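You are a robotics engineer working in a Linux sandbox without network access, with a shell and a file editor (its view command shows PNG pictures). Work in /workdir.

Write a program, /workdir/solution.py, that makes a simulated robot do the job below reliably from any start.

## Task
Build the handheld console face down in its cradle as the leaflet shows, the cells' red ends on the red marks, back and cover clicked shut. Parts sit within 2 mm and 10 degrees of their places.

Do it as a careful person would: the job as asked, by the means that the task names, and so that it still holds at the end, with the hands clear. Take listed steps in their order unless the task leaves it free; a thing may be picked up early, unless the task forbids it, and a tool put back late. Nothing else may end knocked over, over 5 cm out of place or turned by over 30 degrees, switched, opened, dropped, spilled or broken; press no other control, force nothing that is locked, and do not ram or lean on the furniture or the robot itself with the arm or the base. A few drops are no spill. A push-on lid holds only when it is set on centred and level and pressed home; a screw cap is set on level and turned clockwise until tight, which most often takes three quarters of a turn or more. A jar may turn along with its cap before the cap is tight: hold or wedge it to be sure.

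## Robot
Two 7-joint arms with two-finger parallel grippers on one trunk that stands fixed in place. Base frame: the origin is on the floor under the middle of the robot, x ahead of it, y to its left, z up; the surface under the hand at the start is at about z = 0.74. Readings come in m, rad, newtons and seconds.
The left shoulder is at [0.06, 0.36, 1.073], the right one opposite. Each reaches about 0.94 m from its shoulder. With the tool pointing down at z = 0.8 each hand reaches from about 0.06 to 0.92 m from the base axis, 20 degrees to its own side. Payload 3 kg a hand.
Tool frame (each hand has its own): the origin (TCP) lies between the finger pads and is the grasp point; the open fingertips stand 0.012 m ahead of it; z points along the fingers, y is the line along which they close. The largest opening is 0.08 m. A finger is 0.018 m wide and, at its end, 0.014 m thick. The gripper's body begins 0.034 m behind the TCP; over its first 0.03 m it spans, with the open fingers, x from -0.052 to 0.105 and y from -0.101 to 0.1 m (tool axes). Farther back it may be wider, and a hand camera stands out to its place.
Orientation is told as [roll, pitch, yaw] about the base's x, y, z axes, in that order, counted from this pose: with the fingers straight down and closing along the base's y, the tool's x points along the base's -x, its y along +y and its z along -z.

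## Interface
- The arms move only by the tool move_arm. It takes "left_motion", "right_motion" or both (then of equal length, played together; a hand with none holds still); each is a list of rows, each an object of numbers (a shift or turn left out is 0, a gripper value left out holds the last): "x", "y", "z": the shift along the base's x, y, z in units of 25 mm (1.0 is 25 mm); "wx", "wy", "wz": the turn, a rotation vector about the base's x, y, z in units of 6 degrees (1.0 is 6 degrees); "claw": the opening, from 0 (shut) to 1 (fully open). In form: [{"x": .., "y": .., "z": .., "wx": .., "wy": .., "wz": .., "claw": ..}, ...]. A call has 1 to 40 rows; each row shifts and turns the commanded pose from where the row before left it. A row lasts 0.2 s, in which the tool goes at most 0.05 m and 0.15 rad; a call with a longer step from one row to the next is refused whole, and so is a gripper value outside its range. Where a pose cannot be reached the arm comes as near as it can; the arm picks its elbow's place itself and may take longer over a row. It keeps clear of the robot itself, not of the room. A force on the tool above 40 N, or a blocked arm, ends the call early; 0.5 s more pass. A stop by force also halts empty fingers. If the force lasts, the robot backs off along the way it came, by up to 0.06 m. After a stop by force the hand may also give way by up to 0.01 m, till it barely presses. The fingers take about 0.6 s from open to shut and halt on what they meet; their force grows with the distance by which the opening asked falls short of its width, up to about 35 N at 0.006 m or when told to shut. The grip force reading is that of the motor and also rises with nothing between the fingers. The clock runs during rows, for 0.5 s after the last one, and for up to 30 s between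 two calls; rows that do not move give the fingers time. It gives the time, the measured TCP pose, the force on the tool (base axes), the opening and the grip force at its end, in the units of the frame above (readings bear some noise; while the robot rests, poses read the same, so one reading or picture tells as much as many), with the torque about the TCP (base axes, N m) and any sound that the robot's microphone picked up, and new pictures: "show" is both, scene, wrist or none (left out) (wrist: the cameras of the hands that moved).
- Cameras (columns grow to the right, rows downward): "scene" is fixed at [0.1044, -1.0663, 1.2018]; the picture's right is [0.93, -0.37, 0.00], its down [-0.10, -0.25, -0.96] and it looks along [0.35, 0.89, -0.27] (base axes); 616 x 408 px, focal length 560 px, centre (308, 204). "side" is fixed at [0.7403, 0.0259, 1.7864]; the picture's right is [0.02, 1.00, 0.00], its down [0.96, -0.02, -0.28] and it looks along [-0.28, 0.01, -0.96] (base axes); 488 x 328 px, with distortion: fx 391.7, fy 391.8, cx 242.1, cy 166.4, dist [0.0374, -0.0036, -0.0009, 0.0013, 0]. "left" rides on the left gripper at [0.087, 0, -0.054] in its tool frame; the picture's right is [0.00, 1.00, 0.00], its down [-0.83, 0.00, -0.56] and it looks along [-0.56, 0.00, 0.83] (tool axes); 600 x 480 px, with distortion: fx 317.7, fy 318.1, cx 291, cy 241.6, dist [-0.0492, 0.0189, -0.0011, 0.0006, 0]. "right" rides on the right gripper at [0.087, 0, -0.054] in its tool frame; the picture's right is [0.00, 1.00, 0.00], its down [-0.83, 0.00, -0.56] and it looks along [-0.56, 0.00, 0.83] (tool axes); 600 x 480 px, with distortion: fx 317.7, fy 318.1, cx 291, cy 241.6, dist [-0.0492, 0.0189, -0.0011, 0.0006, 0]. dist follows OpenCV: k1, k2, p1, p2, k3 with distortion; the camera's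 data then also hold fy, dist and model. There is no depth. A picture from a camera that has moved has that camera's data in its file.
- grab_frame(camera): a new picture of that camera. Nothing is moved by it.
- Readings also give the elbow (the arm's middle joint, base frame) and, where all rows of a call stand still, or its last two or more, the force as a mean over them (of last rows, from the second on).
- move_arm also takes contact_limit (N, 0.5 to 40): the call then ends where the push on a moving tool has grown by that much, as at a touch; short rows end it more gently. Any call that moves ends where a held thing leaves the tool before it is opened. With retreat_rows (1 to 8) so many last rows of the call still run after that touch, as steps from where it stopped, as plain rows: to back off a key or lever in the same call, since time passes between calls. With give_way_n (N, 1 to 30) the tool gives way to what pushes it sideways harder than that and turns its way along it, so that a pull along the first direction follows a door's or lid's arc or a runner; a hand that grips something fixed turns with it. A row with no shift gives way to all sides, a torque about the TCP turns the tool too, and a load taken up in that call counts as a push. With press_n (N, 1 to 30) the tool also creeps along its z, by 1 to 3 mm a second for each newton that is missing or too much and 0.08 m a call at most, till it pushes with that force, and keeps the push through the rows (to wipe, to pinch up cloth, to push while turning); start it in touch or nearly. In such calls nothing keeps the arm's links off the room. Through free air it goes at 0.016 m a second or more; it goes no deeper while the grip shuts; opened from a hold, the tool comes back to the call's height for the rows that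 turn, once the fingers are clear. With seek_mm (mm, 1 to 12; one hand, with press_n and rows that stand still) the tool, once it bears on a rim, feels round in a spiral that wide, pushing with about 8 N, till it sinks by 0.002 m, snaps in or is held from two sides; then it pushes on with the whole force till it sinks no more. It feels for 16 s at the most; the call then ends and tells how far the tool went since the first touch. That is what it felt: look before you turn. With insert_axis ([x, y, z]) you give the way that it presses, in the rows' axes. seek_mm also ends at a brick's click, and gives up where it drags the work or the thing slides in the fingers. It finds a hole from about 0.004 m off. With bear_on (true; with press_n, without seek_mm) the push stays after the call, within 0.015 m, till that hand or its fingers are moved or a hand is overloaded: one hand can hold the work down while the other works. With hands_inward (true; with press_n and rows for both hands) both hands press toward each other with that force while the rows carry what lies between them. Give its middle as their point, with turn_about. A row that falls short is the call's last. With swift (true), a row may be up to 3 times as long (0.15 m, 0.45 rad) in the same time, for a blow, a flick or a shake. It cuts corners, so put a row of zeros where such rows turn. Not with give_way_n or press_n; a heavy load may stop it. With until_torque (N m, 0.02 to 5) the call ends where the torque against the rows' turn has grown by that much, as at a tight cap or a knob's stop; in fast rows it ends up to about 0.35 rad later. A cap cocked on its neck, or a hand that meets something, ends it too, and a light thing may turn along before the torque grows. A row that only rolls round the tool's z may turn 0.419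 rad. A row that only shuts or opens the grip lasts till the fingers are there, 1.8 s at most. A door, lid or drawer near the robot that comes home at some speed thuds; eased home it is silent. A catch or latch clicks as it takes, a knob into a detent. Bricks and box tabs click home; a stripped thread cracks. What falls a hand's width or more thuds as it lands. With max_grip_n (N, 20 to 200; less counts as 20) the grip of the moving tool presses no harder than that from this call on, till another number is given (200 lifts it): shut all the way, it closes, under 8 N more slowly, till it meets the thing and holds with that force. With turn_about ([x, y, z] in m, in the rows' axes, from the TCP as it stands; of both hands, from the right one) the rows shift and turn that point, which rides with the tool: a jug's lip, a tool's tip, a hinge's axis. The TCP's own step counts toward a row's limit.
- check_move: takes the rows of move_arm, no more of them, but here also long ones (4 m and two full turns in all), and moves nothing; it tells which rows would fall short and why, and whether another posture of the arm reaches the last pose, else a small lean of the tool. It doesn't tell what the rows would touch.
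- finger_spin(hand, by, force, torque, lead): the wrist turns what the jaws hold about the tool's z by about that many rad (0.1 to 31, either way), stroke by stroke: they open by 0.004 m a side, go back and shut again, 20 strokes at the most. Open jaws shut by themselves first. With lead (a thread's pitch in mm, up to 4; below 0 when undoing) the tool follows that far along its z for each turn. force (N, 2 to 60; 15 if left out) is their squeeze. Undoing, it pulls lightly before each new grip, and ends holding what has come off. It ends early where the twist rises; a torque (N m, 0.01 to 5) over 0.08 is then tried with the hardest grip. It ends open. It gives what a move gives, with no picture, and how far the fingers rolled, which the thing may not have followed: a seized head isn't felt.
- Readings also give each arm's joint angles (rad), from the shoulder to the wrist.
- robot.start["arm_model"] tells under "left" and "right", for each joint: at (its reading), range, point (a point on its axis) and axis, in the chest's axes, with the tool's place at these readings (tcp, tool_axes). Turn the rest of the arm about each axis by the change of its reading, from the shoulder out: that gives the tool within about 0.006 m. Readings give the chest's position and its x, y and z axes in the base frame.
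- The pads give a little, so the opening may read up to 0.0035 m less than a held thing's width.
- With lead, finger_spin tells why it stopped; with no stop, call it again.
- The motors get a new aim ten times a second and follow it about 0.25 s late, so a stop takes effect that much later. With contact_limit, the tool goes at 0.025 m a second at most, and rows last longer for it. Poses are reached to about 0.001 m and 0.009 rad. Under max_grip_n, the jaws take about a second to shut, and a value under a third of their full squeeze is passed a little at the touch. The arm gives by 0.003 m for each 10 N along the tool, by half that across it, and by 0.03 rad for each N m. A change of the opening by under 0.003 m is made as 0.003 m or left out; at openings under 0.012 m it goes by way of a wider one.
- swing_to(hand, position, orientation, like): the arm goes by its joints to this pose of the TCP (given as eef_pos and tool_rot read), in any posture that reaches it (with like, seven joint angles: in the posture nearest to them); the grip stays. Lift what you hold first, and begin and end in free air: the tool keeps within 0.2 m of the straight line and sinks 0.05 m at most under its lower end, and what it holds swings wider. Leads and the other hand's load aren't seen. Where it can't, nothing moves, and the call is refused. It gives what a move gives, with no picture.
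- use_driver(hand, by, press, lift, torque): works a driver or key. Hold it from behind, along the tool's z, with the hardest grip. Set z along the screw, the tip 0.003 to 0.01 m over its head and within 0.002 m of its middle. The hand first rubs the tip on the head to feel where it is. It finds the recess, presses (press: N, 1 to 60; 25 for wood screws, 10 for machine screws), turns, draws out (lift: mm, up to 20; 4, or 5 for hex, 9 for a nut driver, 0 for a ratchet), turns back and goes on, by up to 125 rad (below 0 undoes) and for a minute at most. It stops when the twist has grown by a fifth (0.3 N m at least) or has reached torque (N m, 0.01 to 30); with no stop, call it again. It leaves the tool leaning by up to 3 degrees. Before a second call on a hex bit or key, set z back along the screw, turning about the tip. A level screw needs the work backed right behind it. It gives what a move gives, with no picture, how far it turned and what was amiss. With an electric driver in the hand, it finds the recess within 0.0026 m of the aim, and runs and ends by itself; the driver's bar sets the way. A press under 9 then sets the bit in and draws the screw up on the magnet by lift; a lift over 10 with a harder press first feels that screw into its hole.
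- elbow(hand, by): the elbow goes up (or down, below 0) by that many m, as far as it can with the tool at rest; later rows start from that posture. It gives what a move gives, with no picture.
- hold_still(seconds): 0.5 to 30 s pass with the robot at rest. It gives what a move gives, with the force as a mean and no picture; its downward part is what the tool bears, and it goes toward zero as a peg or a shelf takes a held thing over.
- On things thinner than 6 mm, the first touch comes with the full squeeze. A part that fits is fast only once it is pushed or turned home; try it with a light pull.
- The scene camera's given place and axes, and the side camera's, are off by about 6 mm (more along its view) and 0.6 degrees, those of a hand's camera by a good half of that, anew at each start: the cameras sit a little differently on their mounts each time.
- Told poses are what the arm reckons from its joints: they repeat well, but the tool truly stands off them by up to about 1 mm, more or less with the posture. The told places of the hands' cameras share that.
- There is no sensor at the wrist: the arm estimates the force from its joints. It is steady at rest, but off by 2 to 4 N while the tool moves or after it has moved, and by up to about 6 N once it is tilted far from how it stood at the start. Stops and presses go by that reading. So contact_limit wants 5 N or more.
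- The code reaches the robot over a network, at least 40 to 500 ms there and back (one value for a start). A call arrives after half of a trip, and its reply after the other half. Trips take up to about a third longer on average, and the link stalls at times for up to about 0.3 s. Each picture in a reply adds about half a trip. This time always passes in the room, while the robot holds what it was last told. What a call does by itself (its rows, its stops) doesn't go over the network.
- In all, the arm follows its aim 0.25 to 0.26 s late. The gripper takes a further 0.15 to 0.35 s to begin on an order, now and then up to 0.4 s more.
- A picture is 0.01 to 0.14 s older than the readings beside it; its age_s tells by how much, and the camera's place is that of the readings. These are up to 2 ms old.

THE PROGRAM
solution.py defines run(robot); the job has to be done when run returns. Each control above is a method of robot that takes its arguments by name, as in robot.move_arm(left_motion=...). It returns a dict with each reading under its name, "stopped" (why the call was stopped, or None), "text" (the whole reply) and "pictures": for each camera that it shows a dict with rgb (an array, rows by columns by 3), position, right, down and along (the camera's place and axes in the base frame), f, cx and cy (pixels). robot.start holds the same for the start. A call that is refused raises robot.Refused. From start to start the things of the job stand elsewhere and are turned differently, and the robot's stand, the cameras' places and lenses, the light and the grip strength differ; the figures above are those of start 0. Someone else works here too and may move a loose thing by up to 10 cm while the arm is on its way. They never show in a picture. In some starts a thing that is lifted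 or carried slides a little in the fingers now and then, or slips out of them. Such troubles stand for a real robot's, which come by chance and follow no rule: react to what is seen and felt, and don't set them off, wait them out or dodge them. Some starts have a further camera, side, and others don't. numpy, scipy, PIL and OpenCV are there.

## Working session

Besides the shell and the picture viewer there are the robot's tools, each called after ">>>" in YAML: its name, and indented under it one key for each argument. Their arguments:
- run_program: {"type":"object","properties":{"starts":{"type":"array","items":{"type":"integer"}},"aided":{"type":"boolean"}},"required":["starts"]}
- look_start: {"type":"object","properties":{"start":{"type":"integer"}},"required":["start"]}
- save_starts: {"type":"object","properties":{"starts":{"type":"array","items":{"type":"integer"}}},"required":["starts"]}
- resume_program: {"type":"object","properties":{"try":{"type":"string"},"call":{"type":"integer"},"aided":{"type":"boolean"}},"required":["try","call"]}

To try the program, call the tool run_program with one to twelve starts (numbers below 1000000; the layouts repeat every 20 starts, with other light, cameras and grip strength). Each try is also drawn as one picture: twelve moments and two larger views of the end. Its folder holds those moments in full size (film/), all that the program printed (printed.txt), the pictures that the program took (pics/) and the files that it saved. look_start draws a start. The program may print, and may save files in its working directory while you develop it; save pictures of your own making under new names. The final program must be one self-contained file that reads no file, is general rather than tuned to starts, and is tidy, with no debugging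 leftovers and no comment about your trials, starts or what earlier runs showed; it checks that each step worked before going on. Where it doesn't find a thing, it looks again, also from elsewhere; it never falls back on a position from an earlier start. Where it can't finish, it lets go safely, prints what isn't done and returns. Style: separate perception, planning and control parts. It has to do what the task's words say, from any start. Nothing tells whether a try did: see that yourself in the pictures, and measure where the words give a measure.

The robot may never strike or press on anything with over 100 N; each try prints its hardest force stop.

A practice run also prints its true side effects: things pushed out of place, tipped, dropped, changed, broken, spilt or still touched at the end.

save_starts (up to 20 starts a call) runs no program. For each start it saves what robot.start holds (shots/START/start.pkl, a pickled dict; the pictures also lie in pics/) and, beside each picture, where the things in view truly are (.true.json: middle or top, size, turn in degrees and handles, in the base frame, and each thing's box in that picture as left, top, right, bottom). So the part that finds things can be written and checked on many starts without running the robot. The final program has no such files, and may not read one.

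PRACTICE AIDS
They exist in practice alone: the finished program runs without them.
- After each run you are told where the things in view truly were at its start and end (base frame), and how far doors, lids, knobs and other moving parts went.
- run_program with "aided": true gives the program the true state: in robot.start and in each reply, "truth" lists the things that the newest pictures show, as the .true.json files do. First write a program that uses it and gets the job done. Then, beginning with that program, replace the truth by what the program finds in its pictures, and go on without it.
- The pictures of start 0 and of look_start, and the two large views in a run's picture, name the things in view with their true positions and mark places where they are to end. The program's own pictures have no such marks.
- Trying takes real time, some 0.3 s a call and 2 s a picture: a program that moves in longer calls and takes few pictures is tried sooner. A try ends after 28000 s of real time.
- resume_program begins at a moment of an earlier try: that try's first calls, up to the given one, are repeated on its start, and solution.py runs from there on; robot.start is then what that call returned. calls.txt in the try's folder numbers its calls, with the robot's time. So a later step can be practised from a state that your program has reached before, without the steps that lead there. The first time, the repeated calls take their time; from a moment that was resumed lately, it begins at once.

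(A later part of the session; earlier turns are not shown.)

```bash
cd /workdir && cat src/e_find.py
```

```text
from d_vision import *

# ======================================================================
# Perception: finding the shell and the loose parts.
# ======================================================================


def yellowness(view):
    return (view.smooth[..., 0] - view.smooth[..., 2]) / (view.smooth.sum(2) + 20)


def spot_shell(view, height, yaws=range(-30, 31, 2)):
    """The likeness and rough pose of what looks most like the front shell: a lone yellow frame round a window."""
    cell, low = 2.0, np.array([250.0, -400, height + 6])
    places = low + cell * np.stack(np.mgrid[0:350, 0:400, 0:1], -1)[:, :, 0]
    plan = np.float32(sample(yellowness(view), view.project(places)) > 0.13)
    offsets = cell * np.stack(np.mgrid[-55:56, -55:56, 0:1], -1)[:, :, 0]
    found = []
    for yaw in yaws:
        x, y, _ = np.moveaxis(carry(turn(EZ, -yaw), offsets), -1, 0)
        outside, window = np.maximum(abs(x) - 40, abs(y) - 80), (abs(x - 8) < 20) & (abs(y) < 29)
        zones = (((outside < 0) & ~window, 1), (window, -0.5), ((outside > 0) & (outside < 20), -1))
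        scores = cv2.filter2D(plan, -1, np.float32(sum(sign * zone / zone.sum() for zone, sign in zones)))
        best = np.unravel_index(scores.argmax(), scores.shape)
        found.append((scores[best], level(*places[best][:2], height, yaw)))
    return max(found, key=lambda f: f[0])


def mat_colour(view, shell):
    """The colour of the board's mat round the shell, as this camera sees it."""
    pixels = view.project(carry(shell, [(x, y, BOARD) for x in (-80, -65, 65, 80) for y in range(-100, 101, 5)]))
    return np.median(sample(view.smooth, pixels[view.shows(pixels)][None])[0], 0)


def line_up(view, shell, rough):
    """Moves the view's camera so that its picture of the shell falls on the shell's supposed pose."""
    seen = shell
    if rough:
        plain = copy(view)
        plain.smooth = np.repeat(50 + 200 * yellowness(view)[..., None], 3, 2)
        seen = spot_shell(view, shell[2, 3], [yaw_of(shell)])[1]
        seen = fit([plain], SHELL_OUTLINE, seen, stiffness((5, 5, 5, 0.2, 0.2, 2)), (12, 10, 8, 6, 4))[0]
    starts = [scan([view], FRONT_SHELL, shifted(seen, depth * unit(view.eye - seen[:3, 3])), view.pose[:3, :2].T, 3, 0.6)
              for depth in (-4, 0, 4)]
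    fits = [fit([view], FRONT_SHELL, pose, stiffness((2, 2, 2, 0.3, 0.3, 1)), (3, 3, 2, 2)) for pose, _ in starts]
    view.pose = shell @ inverse(max(fits, key=lambda f: f[1])[0]) @ view.pose


def shell_and_mount(views, shell, mount):
    """The shell's pose and the camera's mount from pictures all round the shell, and the worst picture's support."""
    for attempt in range(4):
        for view in views:
            line_up(view, shell, rough=attempt == 0)
        shell, mount = calibrate(views, FRONT_SHELL, shell, mount, (2, 4, 3, 2, 2, 2))
        worst = min(supports([view], FRONT_SHELL, [shell])[0] for view in views)
        if attempt and worst > 0.4:
            break
    return shell, mount, worst


def thick(view, shell, mask, narrowest):
    """The mask without long stretches that are narrower than so many mm."""
    width = max(3, int(narrowest * view.focal[0] / (view.eye[2] - shell[2, 3]) / 2) * 2 + 1)
    mask = cv2.morphologyEx(np.uint8(mask), cv2.MORPH_CLOSE, cv2.getStructuringElement(cv2.MORPH_CROSS, (3, 3)))
    brush = cv2.getStructuringElement(cv2.MORPH_ELLIPSE, (width, width))
    return mask & cv2.dilate(cv2.morphologyEx(mask, cv2.MORPH_OPEN, brush), brush)


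def outlines_in(mask):
    return [outline[:, 0] for outline in cv2.findContours(mask, cv2.RETR_EXTERNAL, cv2.CHAIN_APPROX_SIMPLE)[0]]


Spot = namedtuple('Spot', 'doubt middle outline cut')


class Bench:
    """What is known of the bench: the front shell's pose, the parts seated in it, and boxes round the loose things."""

    def __init__(self, shell):
        self.shell, self.seated, self.boxes = shell, [], []

    def placed(self, solids):
        return [solid.moved(self.shell) for solid in solids]

    def contents(self):
        return [solid for part in self.seated for solid in part.shape.placed(self.shell @ part.seat)]

    def fixed(self):
        return self.placed(FIXTURES + FRONT_SHELL.bodies) + self.contents()

    def ground(self, point):
        """The height of the table, the board or the shell's plates under a point."""
        x, y, _ = carry(inverse(self.shell), point)
        on_board = PROJECT_BOARD.distance(np.array([x, y, BOARD])) < 1
        return self.shell[2, 3] + (6 if self.on_console(point) else BOARD if on_board else TABLE)

    def on_console(self, point):
        return (abs(carry(inverse(self.shell), point)[:2]) < (40, 80)).all()

    def off_board(self, point):
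        return PROJECT_BOARD.distance(carry(inverse(self.shell), point))

    def hidden(self, view, screens):
        """The pixels that show the fingers, the leaflet, what is beyond the table, or one of the screens."""
        return view.covered(view.fingers + self.placed([LEAFLET, BEYOND_TABLE]) + screens, 1.5, self.shell[2, 3] + TABLE)

    def console_screens(self):
        return self.placed([box(40, 80, (BOARD, 14))] + CRADLE) + [s for s in self.contents() if s.half.max() > 17]

    def footprint(self, view, outline, height):
        """The level pose and the sides of the rectangle round an outline, for a thing seen at this height."""
        z = self.ground(view.on_level(outline.mean(0), self.shell[2, 3])[0]) + height
        (x, y), sides, yaw = cv2.minAreaRect(np.float32(view.on_level(outline, z)[:, :2]))
        return level(x, y, z, yaw), np.array(sides) + 0.01

    def spots(self, view, part, screens=None):
        """The patches of the picture that could be the part, the least doubtful first."""
        hidden = self.hidden(view, self.console_screens() if screens is None else screens)
        hidden[[0, -1]] = hidden[:, [0, -1]] = True
        telling = [name for name, least in part.colours.items() if least and name != 'black']
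        mask = (thick(view, self.shell, view.coloured(part.colours) & ~hidden, 4.5)
                | thick(view, self.shell, view.coloured(telling) & ~hidden, 0))
        spots = []
        for outline in outlines_in(mask):
            pose, sides = self.footprint(view, outline, 0.7 * part.size[2])
            ratios = np.log(np.sort(sides) / np.sort(part.size)[1:])
            if ratios.sum() > -1.8:
                patch = cv2.fillPoly(np.zeros(hidden.shape, np.uint8), [outline], 1)
                inside, ring = view.labels[patch > 0], cv2.dilate(patch, np.ones((9, 9))) > patch
                doubt = (abs(ratios) * np.where(ratios < 0, (0.6, 1.0), (0.5, 1.5))).sum() + 0.3 * hidden[ring].any()
                doubt += sum(0.5 * max(0, 1 - share(inside, [name]) / least) for name, least in part.colours.items() if least)
                doubt += ('white' not in part.colours) * share(inside, ['white'])
                doubt += 0.8 * max(0, 0.7 - share(view.labels[ring], ['mat', 'table', 'tan', 'black']))
                spots.append(Spot(doubt + self.off_board(pose[:3, 3]) / 300, pose[:3, 3], outline, hidden[ring].any()))
        return sorted(spots, key=lambda spot: spot.doubt)

    def note(self, view, screens=()):
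        """Renews the boxes round the compact things that a picture from above shows; the screens get none."""
        def plainly_shown(solid):
            corners = solid.skin(1000)
            return view.shows(view.project(corners)).all() and not any(f.hides(corners, view.eye).any() for f in view.fingers)

        self.boxes = [solid for solid in self.boxes if not plainly_shown(solid)
                      and all(solid.distance(screen.pose[:3, 3]) > 0 for screen in screens)]
        mask = ~(view.coloured(['mat', 'table']) | self.hidden(view, self.console_screens() + list(screens)))
        for outline in outlines_in(thick(view, self.shell, mask, 7.5)):
            pose, sides = self.footprint(view, outline, 6)
            compact = cv2.contourArea(outline) > 0.45 * np.prod(cv2.minAreaRect(outline)[1])
            on_table = carry(inverse(self.shell), pose[:3, 3])[0] > -230 and self.off_board(pose[:3, 3]) < 150
            if compact and on_table and sides.max() < 260:
                self.boxes.append(box(*sides / 2, (-6, np.clip(0.6 * sides.min(), 12, 28) - 6)).moved(pose))


def tangent_planes(view, outline):
    """Planes through the camera that touch an outline from all sides, as outward normals and offsets."""
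    rays = view.rays(outline) @ view.pose[:3, :3]
    angles = np.arange(24) * np.pi / 12
    across = np.c_[np.cos(angles), np.sin(angles)]
    reach = (across @ (rays[:, :2] / rays[:, 2:]).T).max(1) + 0.3 / view.focal[0]
    normals = unit(np.c_[across, -reach]) @ view.pose[:3, :3].T
    return normals, normals @ view.eye


def misfit_of(misses, part):
    return np.log(1 + (misses / (0.04 * part.shape.radius + 0.4)) ** 2).mean(-1)


def poses_within(part, normals, offsets, middle):
    """Unlike poses in which the part touches the planes from inside, the best first."""
    hull, radius = part.shape.hull - part.middle, part.shape.radius
    axes = np.concatenate([turns(24)[:, :3, :3], Rotation.random(250, random_state=0).as_matrix()])
    middles = np.tile(middle, (len(axes), 1))
    for scale in (0.4, 0.3, 0.2, 0.15, 0.1, 0.07, 0.05, 0.04, 0.04, 0.04):
        arms = hull[(normals @ axes @ hull.T).argmax(2)] @ axes.transpose(0, 2, 1)
        misses = offsets - ((arms + middles[:, None]) * normals).sum(2)
        rows = np.concatenate([0 * arms + normals, np.cross(arms, normals) / radius], 2)
        weighed = rows.transpose(0, 2, 1) / (1 + (misses[:, None] / (scale * radius + 0.4)) ** 2)
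        change = np.linalg.solve(weighed @ rows + 0.1 * np.eye(6), weighed @ misses[..., None])[..., 0]
        middles, axes = middles + change[:, :3], Rotation.from_rotvec(change[:, 3:] / radius).as_matrix() @ axes
    misfits = misfit_of(misses, part)
    found, left = [], np.argsort(misfits)[:np.sum(misfits < misfits.min() + 0.8)]
    while len(left) and len(found) < 16:
        found.append(frame(middles[left[0]], axes[left[0]]) @ frame(-part.middle))
        likeness = np.einsum('nij,wij->nw', axes[left], axes[left[0]] @ part.ways[:, :3, :3]).max(1)
        left = left[likeness < 1 + 2 * np.cos(np.radians(20))]
    return found


def evidence(views, shape, pose, blockers):
    """The length of the shape's edges that the pictures bear out, less a share of all of it, per mm of its radius."""
    total = 0.0
    for view in views:
        points, tangents = view.edges_of(shape, pose, blockers)
        if len(points):
            points, tangents = carry(pose, points), tangents @ pose[:3, :3].T
            lengths = np.linalg.norm(np.cross(tangents, unit(points - view.eye)), axis=1) * shape.step
            total += lengths @ (view.support(points[None], tangents[None])[0] - 0.25)
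    return total / shape.radius / len(views)


def spun(views, part, pose, reach, blockers=()):
    """The pose turned about its z to where the pictures bear it out best."""
    poses = [pose @ turn(EZ, angle) for angle in np.arange(-reach, reach + 0.1, 2.5)]
    return max(poses, key=lambda p: evidence(views, part.shape, p, blockers))


def marks_shown(views, part, pose):
    """The share of the part's coloured marks that show where this pose would have them."""
    shown = []
    for view, (colour, place) in product(views, part.marks):
        pixel = view.project(carry(pose, place))
        if view.shows(pixel):
            shown.append(view.labels[round(pixel[1]), round(pixel[0])] == COLOURS.index(colour))
    return np.mean(shown) if shown else 0.0


def flattened(part, pose):
    """The pose turned so that the part lies flat on the side that is most nearly down, and by what angle."""
    axis = max(np.r_[pose[:3, :3].T, -pose[:3, :3].T], key=lambda a: a[2])
    turned = nudged(pose @ frame(part.middle), np.r_[0, 0, 0, np.cross(axis, EZ) / np.sinc(np.arccos(min(1, axis[2])) / np.pi)])
    return turned @ frame(-part.middle), np.degrees(np.arccos(min(1, axis[2])))


Sighting = namedtuple('Sighting', 'worth support pose')


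def locate(views, outlines, part, middle, blockers):
    """The sightings of the part that fit its outlines and edges in the views, the best first."""
    normals, offsets = (np.concatenate(x) for x in zip(*map(tangent_planes, views, outlines)))
    random = np.random.default_rng(0)

    def tried(pose, lean):
        pose, support = fit(views, part.shape, pose, stiffness((2, 2, 2, lean, lean, 6)), (5, 4, 3, 2, 2, 2), blockers)
        pose = part.upright(pose)
        misfit = misfit_of(offsets - (carry(pose, part.shape.hull) @ normals.T).max(0), part)
        likely = 0.5 * (lean < 1) + part.steadiness * (tilt_of(pose) < 45) + 2 * marks_shown(views, part, pose)
        return Sighting(evidence(views, part.shape, pose, blockers) - misfit + likely, support, pose)

    def tries(pose):
        flat, angle = flattened(part, part.upright(pose))
        return [tried(pose, 6)] + ([tried(flat, 0.001)] if angle < 15 else [])

    def ranked(sightings):
        return sorted(sightings, key=lambda sighting: -sighting.worth)

    guesses = poses_within(part, normals, offsets, middle)
    guesses += [level(*carry(pose, part.middle)[:2], middle[2] - 0.7 * part.size[2], yaw_of(pose)) for pose in guesses[:2]]
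    found = ranked(sum(map(tries, guesses), []))
    for count in range(40):
        if count >= 6 and found[0].support > 0.48:
            break
        jolt = random.normal(0, np.r_[1.2, 1.2, 1.2, 3.5 / np.sqrt(part.size @ part.size - part.size ** 2)])
        chosen = found[random.integers(min(len(found), 1 + count % 4 * 2))].pose
        found = ranked(found + tries(chosen @ nudged(frame(part.middle), jolt) @ frame(-part.middle)))
    return ranked(found + tries(spun(views, part, found[0].pose, 45, blockers)))
```

```bash
cd /workdir && cat src/f_plan.py
```

```text
from e_find import *

# ======================================================================
# Planning: reach, room, routes, viewpoints and grasps.
# ======================================================================

SHOULDER = dict(left=np.array([60.0, 360, 1073]), right=np.array([60.0, -360, 1073]))
MIDDLE_SWING = dict(left=-45.0, right=45.0)


def bearing(side, hand):
    """The yaw at which the wrist would be in the middle of its range."""
    x, y, _ = hand[:3, 3] - SHOULDER[side]
    return np.degrees(np.arctan2(y, x)) + MIDDLE_SWING[side]


def swing(side, hand):
    """How far the wrist is turned from the middle of its range."""
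    return wrap(yaw_of(hand @ DOWN) - bearing(side, hand))


def slack(side, hand):
    """The length of arm that is left over with the hand at this pose."""
    wrist = carry(hand, (0, 0, -207)) - SHOULDER[side]
    along = wrist @ hand[:3, 2]
    return 708 - np.hypot(np.linalg.norm(wrist - along * hand[:3, 2]) - 88, along)


def in_reach(side, hand):
    return slack(side, hand) > 0 and abs(swing(side, hand)) < 150


def poses_between(side, start, end, step=40.0):
    """Poses on the straight way from start to end, turning the way round that the wrist allows."""
    yaws = [bearing(side, pose) + swing(side, pose) for pose in (start, end)]
    leans = [twist_between(np.eye(4), pose @ DOWN @ turn(EZ, -yaw)) for pose, yaw in zip((start, end), yaws)]
    change = leans[1] - leans[0]
    count = int(max(np.linalg.norm(change[:3]) / step,
                    (abs(yaws[1] - yaws[0]) + np.degrees(np.linalg.norm(change[3:]))) / (0.2 * step))) + 1
    return [nudged(np.eye(4), leans[0] + t * change) @ turn(EZ, yaws[0] + t * (yaws[1] - yaws[0])) @ DOWN
            for t in np.arange(1, count + 1) / count]


class Relief:
    """The height of whatever stands highest at each place of a square, with the solids grown by a margin."""

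    def __init__(self, solids, middle, half, cell, margin, headroom):
        self.corner, self.cell = np.array(middle[:2]) - half, cell
        self.heights = np.zeros((int(2 * half / cell) + 1,) * 2)
        for solid in solids:
            extent = abs(solid.pose[:2, :3]) @ (solid.half + margin)
            low, high = (np.clip(self.index(solid.pose[:2, 3] + s * extent) + (s > 0), 0, len(self.heights)) for s in SIDES)
            if (high > low).all():
                places = np.stack(np.mgrid[low[0]:high[0], low[1]:high[1], 0:1], -1)[:, :, 0] * cell + (*self.corner, 0)
                enter, leave = solid.pierce(places, EZ, margin)
                patch = self.heights[low[0]:high[0], low[1]:high[1]]
                np.maximum(patch, np.where(enter < leave, leave - margin + headroom, 0), out=patch)

    def index(self, places):
        return np.rint((places - self.corner) / self.cell).astype(int)

    def room(self, points):
        """By how much the points could sink together before one meets something."""
        i, j = np.clip(self.index(points[:, :2]), 0, len(self.heights) - 1).T
        return (points[:, 2] - self.heights[i, j]).min()


@lru_cache(maxsize=None)
def hand_skin(inner, outer):
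    """Points on the fingertips, and on the rest of the hand."""
    return (np.concatenate([s.skin(2) for s in fingertips(inner, outer)]),
            np.concatenate([s.skin(7) for s in shanks(outer)] + [s.skin(14) for s in PALM[:-2]]
                           + [s.skin(40) for s in PALM[-2:]]))


class Site:
    """The things on the bench, coarse all over and fine round one place, for trying the hand in."""

    def __init__(self, solids, middle=(0, 0)):
        self.solids, self.middle = solids, middle
        self.coarse = Relief(solids, (600, 0), 750, 3, 8, 2.5)

    @cached_property
    def fine(self):
        return Relief(self.solids, self.middle, 100, 0.5, 1.0, 0.6)

    def room(self, hand, inner, outer):
        """By how much the hand could sink while its fingers go from one opening to the other."""
        tips, rest = hand_skin(inner, outer)
        return min(self.fine.room(carry(hand, tips)), self.coarse.room(carry(hand, rest)))

    def headroom(self, hand, opening=FULL_OPENING, load=np.empty((0, 3))):
        """By how much the travelling hand, with the points of its load, clears everything."""
        tips, rest = hand_skin(opening, opening)
        return self.coarse.room(carry(hand, np.concatenate([tips[::5], rest, load])))

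    def route(self, side, start, end, opening=FULL_OPENING, load=np.empty((0, 3))):
        """Poses that lead from start to end: up as little as need be, across, and down."""
        detours = [[], [hand_pose((min(start[0, 3], end[0, 3]) - 120, (start[1, 3] + end[1, 3]) / 2, 0))]]
        low, high = sorted((start[2, 3], end[2, 3]))
        for rise, detour in sorted(product(range(0, 300, 10), detours), key=lambda o: o[0] + 60 * len(o[1])):
            heights = [max(pose[2, 3], low + rise) for pose in (start, end)]
            heights[1:1] = [max(heights)] * len(detour)
            stops = [shifted(pose, (z - pose[2, 3]) * EZ) for pose, z in zip([start, *detour, end], heights)]
            way = (pose for a, b in zip(stops, stops[1:]) for pose in [a] + poses_between(side, a, b, 20))
            if all(self.headroom(pose, opening, load) > 6 for pose in way):
                break
        return stops + [end]

    def in_sight(self, target, eye):
        return not any(s.hides(target, eye) for s in self.solids if s.distance(target) > 1)


def looking(target, distance, yaw, pitch):
    """The hand's pose that has the target in the middle of its camera's picture."""
    hand = hand_pose((0, 0, 0), yaw, pitch)
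    return shifted(hand, target - carry(hand @ LENS, (0, 0, distance)))


def viewpoints(side, site, hand, target, distance, count, spread=0.0):
    """Hand poses that show the target: first from above, then from sides as unlike as little turning allows."""
    options = [looking(target, distance, yaw, pitch) for yaw in range(0, 360, 20) for pitch in (34, 22, 8, -8)]
    options = [pose for pose in options if in_reach(side, pose) and site.headroom(pose) > 5
               and site.in_sight(target, carry(pose, LENS[:3, 3]))]
    chosen = []

    def axis(pose):
        return (pose @ LENS)[:3, 2]

    def worth(pose):
        effort = abs(swing(side, pose) - swing(side, (chosen or [hand])[-1]))
        if not chosen:
            return -np.degrees(np.arccos(min(1.0, -axis(pose)[2]))) - 0.08 * effort
        unlike = [np.degrees(np.arccos(min(1.0, axis(pose) @ axis(c)))) + spread * gap_between(pose, c)[1] for c in chosen]
        return min(unlike) - 0.12 * effort

    while len(chosen) < min(count, len(options)):
        chosen.append(max(options, key=worth))
    return chosen


Transfer = namedtuple('Transfer', 'side hold grasp opening goal drop')
SEATING_PITCHES = (0, -5, 5, -10, 10, -15, 15, -22, 22, -30, 30)


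def released(hold):
    """The opening that lets go of a part."""
    return max(hold.width + 3.6, 13.0)


def grasp_at(hold, angle, pitch, spot, slide=0.0):
    """The hand's pose in the part's axes, at the least bite on a spot of the faces, which slides across the pad."""
    back = np.array([np.sin(np.radians(pitch)), np.cos(np.radians(pitch))]) + 1e-9
    border = min((hold.half * np.sign(back) - spot) / back)
    return (hold.base @ turn(EZ, angle) @ hand_pose((spot[0], 0, spot[1]), 0, pitch)
            @ frame((slide, 0, hold.bite - border - TIP)))


def strain(side, hand):
    """A cost that grows as the arm nears the end of its reach or its wrist's range."""
    return max(0, 30 - slack(side, hand)) / 30 + max(0, abs(swing(side, hand)) - 120) / 30


class Planner:
    """Plans how a part gets from where it lies into its seat, or to a better place to be taken from."""

    def __init__(self, bench, part, pose, side, boxes):
        self.bench, self.part, self.pose, self.side = bench, part, pose, side
        self.solids = bench.fixed() + boxes
        self.around = Site(self.solids, pose[:3, 3])
        self.with_part = Site(self.solids + part.shape.placed(pose), pose[:3, 3])
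        self.seat = bench.shell @ part.seat

    @cached_property
    def seat_grasps(self):
        """(cost, side, hold, grasp, room) of the grasps with which the part can be let go over its seat."""
        site, found = Site(self.bench.fixed(), self.seat[:3, 3]), []
        for hold in (hold for hold in self.part.holds[:2] if hold.from_above):
            for angle, pitch, slide in product(hold.angles, SEATING_PITCHES, hold.slides):
                grasp = grasp_at(hold, angle, pitch, (slide, 0))
                sides = [side for side in SHOULDER if in_reach(side, self.seat @ grasp)]
                if sides:
                    room = site.room(self.seat @ grasp, hold.width, released(hold))
                    cost = max(0, -room) + 0.1 * abs(pitch) + 0.03 * abs(slide) - 0.2 * np.clip(room, 0, hold.extra)
                    found += [(cost + strain(side, self.seat @ grasp), side, hold, grasp, room) for side in sides]
        return sorted(found, key=lambda f: f[0])

    def take(self, pose, hold, grasp, spare):
        """The grasp, made deeper by up to the spare length, and the opening to approach with; or None."""
        def room(deeper, opening):
            hand = pose @ grasp @ frame(deeper * EZ)
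            skin = carry(inverse(hand) @ pose, self.part.skin)
            if any(tip.distance(skin).min() < 0.4 for tip in fingertips(hold.width + 2, opening)):
                return -np.inf
            return min(self.around.room(hand, hold.width, opening), self.with_part.room(hand, opening, opening))

        for opening in (min(FULL_OPENING, hold.width + 9), released(hold) + 0.4):
            if room(0, opening) >= -hold.graze:
                deeper = np.clip(min(spare, room(0, opening)), 0, hold.extra)
                return grasp @ frame(deeper * EZ * (room(deeper, opening) > -0.01)), opening
        return None

    def transfers(self, places, leeway):
        """The ways to go on with the part, the best first."""
        upright = tilt_of(self.pose) < 5
        if upright:
            yield from islice(self.seatings(leeway), 6)
        for place in places():
            yield from islice(self.restagings(place), 4)
        if upright:
            yield from islice(self.seatings(15), 12)

    def seatings(self, leeway):
        """Transfers straight into the seat that cost at most the leeway more than the best grasp, the best first."""
        options = []
        for cost, side, hold, grasp, room in self.seat_grasps:
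            if cost < self.seat_grasps[0][0] + leeway and len(options) < 1500:
                for way in self.part.ways:
                    hand = self.pose @ way @ grasp
                    if hand[2, 2] < -0.8 and in_reach(side, hand):
                        effort = 0.003 * abs(swing(side, hand) - swing(side, self.seat @ grasp)) + 0.3 * (side != self.side)
                        options.append((cost + effort + strain(side, hand) + 0.03 * tilt_of(hand @ DOWN), side, hold, grasp, room, way))
        for _, side, hold, grasp, room, way in sorted(options, key=lambda o: o[0]):
            taken = self.take(self.pose @ way, hold, grasp, room)
            if taken:
                yield Transfer(side, hold, way @ taken[0], taken[1], self.part.seat @ inverse(way), max(0, -room))

    def restagings(self, place):
        """Transfers that set the part down at the place as nearly upright as can be, the best first."""
        site, options = Site(self.solids, place), []
        puts = (-30, -24, -18, -12, -6, 0, 6, 12, 18, 24, 30, 36, 42, 47)
        ups = np.array([hand_pose((0, 0, 0), 0, put)[2, :3] for put in puts])
        for hold in self.part.holds:
            spots = [k * hold.half * (hold.half == hold.half.max()) for k in (0, -0.6, 0.6, -1, 1)[:5 if hold.half.max() > 8 else 1]]
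            for angle, pitch in product(hold.angles, range(-180, 180, 6)):
                axes = hold.base @ hand_pose((0, 0, 0), angle, pitch)
                lean, roll = tilt_of(self.pose @ axes @ DOWN), abs(self.pose[2] @ axes[:, 1])
                if lean < 50 and roll < 0.6:
                    up = ups @ axes[:3, :3].T
                    lie = np.degrees(np.arccos(np.clip((up @ self.part.ways[:, :3, 2].T).max(1), -1, 1)))
                    costs = (0.1 * lie + 0.3 * (up @ (self.part.middle - self.part.shape.hull).T).max(1)
                             + 0.02 * (lean + np.abs(puts)) + 4 * roll)
                    options += [(costs[k] + 0.06 * abs(slide) + 0.1 * abs(spot).sum(), puts[k], hold, (angle, pitch, spot, slide))
                                for k, spot, slide in product(np.argsort(costs)[:3], spots, (0, -3, 3, -6, 6))]
        for _, put, hold, manner in sorted(options, key=lambda o: o[0]):
            grasp = grasp_at(hold, *manner)
            sides = [side for side in sorted(SHOULDER, key=lambda s: s != self.side) if in_reach(side, self.pose @ grasp)]
            if sides and self.take(self.pose, hold, grasp, 0):
                for side in sorted(sides, key=lambda s: strain(s, self.pose @ grasp)):
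                    transfer = self.set_down(site, side, hold, grasp, put, place)
                    if transfer:
                        yield transfer

    def set_down(self, site, side, hold, grasp, pitch, place):
        """The transfer that ends with the hand at this pitch and the part on the place, turned as for its seat; or None."""
        def goal_at(yaw):
            goal = hand_pose((0, 0, 0), yaw, pitch) @ inverse(grasp)
            points = carry(goal, self.part.skin)
            return shifted(goal, place - np.r_[carry(goal, self.part.middle)[:2], points[:, 2].min() - 0.4])

        def awkwardness(goal):
            turned = min(abs(wrap(yaw_of(goal @ way) - yaw_of(self.seat))) for way in self.part.ways[:4])
            return strain(side, goal @ grasp) + 0.003 * (turned + abs(swing(side, goal @ grasp) - swing(side, self.pose @ grasp)))

        for goal in sorted((g for g in map(goal_at, range(0, 360, 15)) if in_reach(side, g @ grasp)), key=awkwardness):
            room = site.room(goal @ grasp, hold.width, released(hold))
            if room > -1.0 - hold.graze and site.fine.room(carry(goal, self.part.skin)) > -1:
                deeper, opening = self.take(self.pose, hold, grasp, room)
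                return Transfer(side, hold, deeper, opening, inverse(self.bench.shell) @ goal, max(0, -room))
        return None


def free_places(bench, sides):
    """Places on the board that the arms reach well, those with the most room round them first."""
    solids = bench.boxes + bench.console_screens() + bench.placed([LEAFLET])
    places = carry(bench.shell, [(x, y, BOARD) for x in range(-150, 80, 10) for y in range(-300, 301, 10)])
    room = np.min([solid.distance(places + 3 * EZ) for solid in solids], 0)
    far = np.max([np.linalg.norm((places - SHOULDER[side])[:, :2], axis=1) for side in sides], 0)
    worth = np.minimum(room, 70) - np.maximum(far - 700, 0) - 0.03 * np.linalg.norm(places - bench.shell[:3, 3], axis=1)
    chosen = []
    for place in places[np.argsort(-worth)[:400]]:
        if all(np.linalg.norm(place - other) > 45 for other in chosen):
            chosen.append(place)
    return chosen[:4]
```

```bash
cd /workdir && cat src/g_control.py src/dev_kit.py tools/build.py; cat exp/d1.py; ls exp runs
```

```text
from f_plan import *

# ======================================================================
# Control.
# ======================================================================


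class Setback(Exception):
    """A step did not go as planned."""


def rows_through(start, poses):
    twists = (twist_between(a, b) for a, b in zip([start] + poses, poses))
    return [dict(zip(('x', 'y', 'z', 'wx', 'wy', 'wz'), np.r_[t[:3] / 25, np.degrees(t[3:]) / 6].tolist())) for t in twists]


class Arm:
    """One arm with its gripper and camera. `aim` is where its last order should bring the hand."""

    def __init__(self, robot, side):
        self.robot, self.side = robot, side
        self.read(robot.start)
        self.aim = self.pose
        self.mount = LENS
        self.random = np.random.default_rng(0)

    def read(self, reply):
        self.reply = reply
        axes = Rotation.from_euler('xyz', reply[self.side + '_tool_rot']).as_matrix()
        self.pose = frame(1000 * np.array(reply[self.side + '_eef_pos']), axes) @ DOWN
        self.opening = 1000 * reply[self.side + '_gripper_width']
        self.force = np.array(reply[self.side + '_force'])

    def view(self):
        """The picture that came with the last move."""
        picture = self.reply['pictures'][self.side]
        axes = Rotation.from_matrix(np.array([picture['right'], picture['down'], picture['along']]).T).as_matrix()
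        return View(picture, frame(self.pose[:3, 3], axes @ LENS[:3, :3].T), self.opening, self.mount)

    def play(self, rows, look=False, **options):
        """Runs the rows, and tells whether they ran to their end."""
        for first in range(0, len(rows), 40):
            show = 'wrist' if look and first + 40 >= len(rows) else 'none'
            self.read(self.robot.move_arm(**{self.side + '_motion': rows[first:first + 40]}, show=show, **options))
            if self.reply['stopped']:
                self.aim = self.pose
                return False
        return True

    def path(self, targets, step):
        poses = [self.aim]
        for target in targets:
            if max(gap_between(poses[-1], target)) > 0.01:
                poses += poses_between(self.side, poses[-1], target, step)
        return poses[1:]

    def can_follow(self, targets):
        """Whether the arm could go through the targets without falling short."""
        step = 60
        while len(self.path(targets, step)) > 40:
            step *= 1.3
        rows = rows_through(self.aim, self.path(targets, step))
        return 'fall short' not in self.robot.check_move(**{self.side + '_motion': rows})['text']

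    def move(self, *targets, step=40.0, opening=None, rest=1, look=False, gain=0.5, **options):
        """Goes through the targets in straight lines, at step mm a row; tells whether it arrived."""
        rows = rows_through(self.aim, self.path(targets, step)) + [{} for _ in range(rest)] or [{}]
        if opening is not None:
            rows[0]['claw'] = min(1.0, opening / FULL_OPENING)
        self.aim = targets[-1]
        if not self.play(rows, look, **options):
            return False
        distance, angle = gap_between(self.aim, self.pose)
        arrived = distance < 4 and angle < 2
        self.aim = nudged(self.aim, (gain if arrived else 1.0) * twist_between(self.aim, self.pose))
        return arrived

    def settle(self, target, miss):
        """Lands on the target again and again, each time a little differently, till miss(pose) is under 1."""
        for count in range(14):
            if miss(self.pose) < 1 + max(0, count - 6) / 8:
                break
            dither = np.r_[0, 0, 0, np.radians(self.random.uniform(-0.25, 0.25, 2)), 0]
            self.move(shifted(target, 2 * EZ), nudged(target, dither), gain=max(0.3, 1 / (count + 2)))
        return count

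    def grip(self, opening, look=False, **options):
        self.play([{'claw': min(1.0, opening / FULL_OPENING)}, {}, {}], look, **options)
from g_control import *
import pickle
np.set_printoptions(precision=2,suppress=True,linewidth=170)
def tw(a,b): return (twist_between(a,b)*[1,1,1,57.3,57.3,57.3]).round(2)
def said(r): return [l for l in r['text'].split('\n') if not any(l.startswith(p) for p in('left','right','chest','t:'))]
def rep(arm,tag,origin=np.zeros(3)):
    print(tag,'t',arm.reply['t'],(arm.pose[:3,3]-origin).round(2),'F',arm.force.round(1),'w %.2f'%arm.opening,arm.reply[arm.side+'_gripper_force'],arm.reply['stopped'] or '',said(arm.reply) or '')
def truth(robot,name): return [t for t in robot.start['truth'] if t['name']==name]
def draw(view,items,P=None,half=None,size=400,gamma=0.65,blockers=()):
    if P is None: k=size/600; M=np.array([[k,0,0],[0,k,0.]]); sh=(size,int(size*.8))
    else:
        P=np.array(P,float); uv=view.project(P); d=(P-view.eye)@view.pose[:3,2]; k=size/(2*half*view.focal[0]/d); M=np.array([[k,0,size/2-k*uv[0]],[0,k,size/2-k*uv[1]]]); sh=(size,size)
    im=cv2.warpAffine(view.rgb[:,:,::-1].copy(),M,sh,flags=cv2.INTER_CUBIC); im=np.clip(255*(im/230.)**gamma,0,255).astype(np.uint8)
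    for shape,pose in items:
        p,t=view.edges_of(shape,pose,blockers); q=view.project(carry(pose,p))@M[:,:2].T+M[:,2]
        for u in q: cv2.circle(im,tuple(int(round(a*8)) for a in u),5,(255,0,255),-1,cv2.LINE_AA,3)
    return im
def label(im,text):
    cv2.putText(im,str(text),(3,14),0,0.45,(255,255,255),3); cv2.putText(im,str(text),(3,14),0,0.45,(0,0,200),1); return im
def grid(ims,cols,name):
    h=max(i.shape[0] for i in ims); w=max(i.shape[1] for i in ims)
    M=np.zeros(((len(ims)+cols-1)//cols*h,cols*w,3),np.uint8)
    for k,i in enumerate(ims): M[k//cols*h:k//cols*h+i.shape[0],k%cols*w:k%cols*w+i.shape[1]]=i
    cv2.imwrite(name if '.' in name else '/workdir/view/'+name+'.png',M)
def pack(v): return dict(rgb=v.rgb,hand=v.hand,opening=v.opening,f=v.focal[0],fy=v.focal[1],cx=v.centre[0],cy=v.centre[1],dist=v.distortion)
def unpack(d,mount=LENS,mat=None): return View(d,d['hand'],d['opening'],mount,mat)

TINT=dict(mat=(200,170,140),table=(90,130,0),grey=(128,128,128),teal=(255,255,0),blue=(255,0,0),purple=(200,0,160),red=(0,0,255),yellow=(0,220,240),tan=(110,160,200),orange=(0,120,255),green=(0,255,0),black=(0,0,0),white=(255,255,255))
def tinted(v):
    import copy; w=copy.copy(v); w.rgb=np.array([TINT[c][::-1] for c in COLOURS],np.uint8)[v.labels]; return w
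import sys,glob,re,os
# build.py [experiment.py]: joins src/[a-z]_*.py (and an experiment) into solution.py
os.chdir('/workdir')
files=sorted(glob.glob('src/[a-z]_*.py'))
if len(sys.argv)>1: files+=['src/dev_kit.py']+sys.argv[1:]
out=[]
for f in files:
    t=re.sub(r'^from ([a-z]_\w+|dev_kit) import \*\n','',open(f).read(),flags=re.M)
    out.append(t.strip('\n'))
open('solution.py','w').write('\n\n\n'.join(out)+'\n')
compile(open('solution.py').read(),'solution.py','exec')
print('built',sum(o.count('\n')+3 for o in out),'lines')
def run(robot):
    arms={s:Arm(robot,s) for s in('left','right')}
    c=truth(robot,'circuit board')[0]['centre']; S=level(c[0]*1000+45,c[1]*1000-230,760)
    things={(t['name'],tuple(t['centre'])):t for t in robot.start['truth'] if 'centre' in t}
    site=Site([s.moved(S) for s in fixtures()]+[box(40,80,(0,17)).moved(S)]+[box(30,30,(740,790)).moved(level(1000*t['centre'][0],1000*t['centre'][1],0)) for t in things.values() if t['name']in('cell cover','back shell') and 0])
    D=dict(S=S,over=[],cal={},survey=[],close=[]); short=0
    def go(arm,pose):
        if not arm.move(*site.route(arm.side,arm.aim,pose),look=True,opening=80): print('short',arm.side,(pose[:3,3]-S[:3,3]).round(),round(swing(arm.side,pose)),round(tilt_of(pose@DOWN)),tw(pose,arm.pose),arm.reply['stopped'])
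        if arm.side not in arm.reply['pictures']: arm.move(arm.aim,look=True)
        for t in arm.reply['truth']:
            if 'centre' in t: things[(t['name'],tuple(t['centre']))]=t
        return dict(pack(arm.view()),side=arm.side,truth=arm.reply['truth'])
    def park(arm): arm.move(*site.route(arm.side,arm.aim,hand_pose((400,SHOULDER[arm.side][1]*1.4,1000))))
    park(arms['left']); rng=np.random.default_rng(1)
    for side,s in(('right',-1),('left',1)):
        arm=arms[side]
        if side=='right': D['over'].append(go(arm,looking(np.array([620.,0,760]),400,0,12)))
        D['cal'][side]=[go(arm,p) for p in viewpoints(side,site,arm.aim,carry(S,(0,0,5)),175,6,0.4)]
        for x,y in((-130,100),(60,100),(60,300),(-130,300)):
            for p in viewpoints(side,site,arm.aim,carry(S,(x,s*y,-6)),290,1): D['survey'].append(go(arm,p))
        done=[]
        for t in sorted(things.values(),key=lambda t:-s*t['centre'][1]):
            P=1000*np.array(t['centre']); q=P-S[:3,3]
            if (q[1]>100)!=(s>0) and 'penlight' not in t['name'] or abs(q[1])>470 or t['name'] in('front shell','handheld project board','patch lead','phono plug') or ('penlight' in t['name'] and s<0): continue
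            if any(np.linalg.norm(P-d)<8 for d in done): continue
            done.append(P); r=500*np.linalg.norm(t['size'])
            if t['name'] in('circuit board','rubber pad','screen module','penlight cell') and rng.random()<0.75+0*q[0] and (int(S[0,3])//50+int(S[1,3]+100)//50)%3: continue
            V=[go(arm,p) for p in viewpoints(side,site,arm.aim,P+rng.normal(0,2,3),110+r,3)]
            D['close'].append(dict(thing=t,views=V))
        if side=='right': park(arm)
    D['things']=list(things.values())
    print(arm.robot.check_move(left_motion=[{'z':1}])['text'],'t',arm.reply['t'],len(D['close']))
    pickle.dump(D,open('data.pkl','wb'))
exp:
common.py
d1.py
e1.py
e2.py
e3.py
e4.py

runs:
002_start0
003_start10
004_start10
005_start10
006_start10
007_start10
008_start5
009_start5
010_start5
011_start18
011_start6
012_start21
012_start22
012_start23
012_start27
012_start28
012_start29
012_start31
012_start32
012_start33
012_start34
012_start35
012_start37
```

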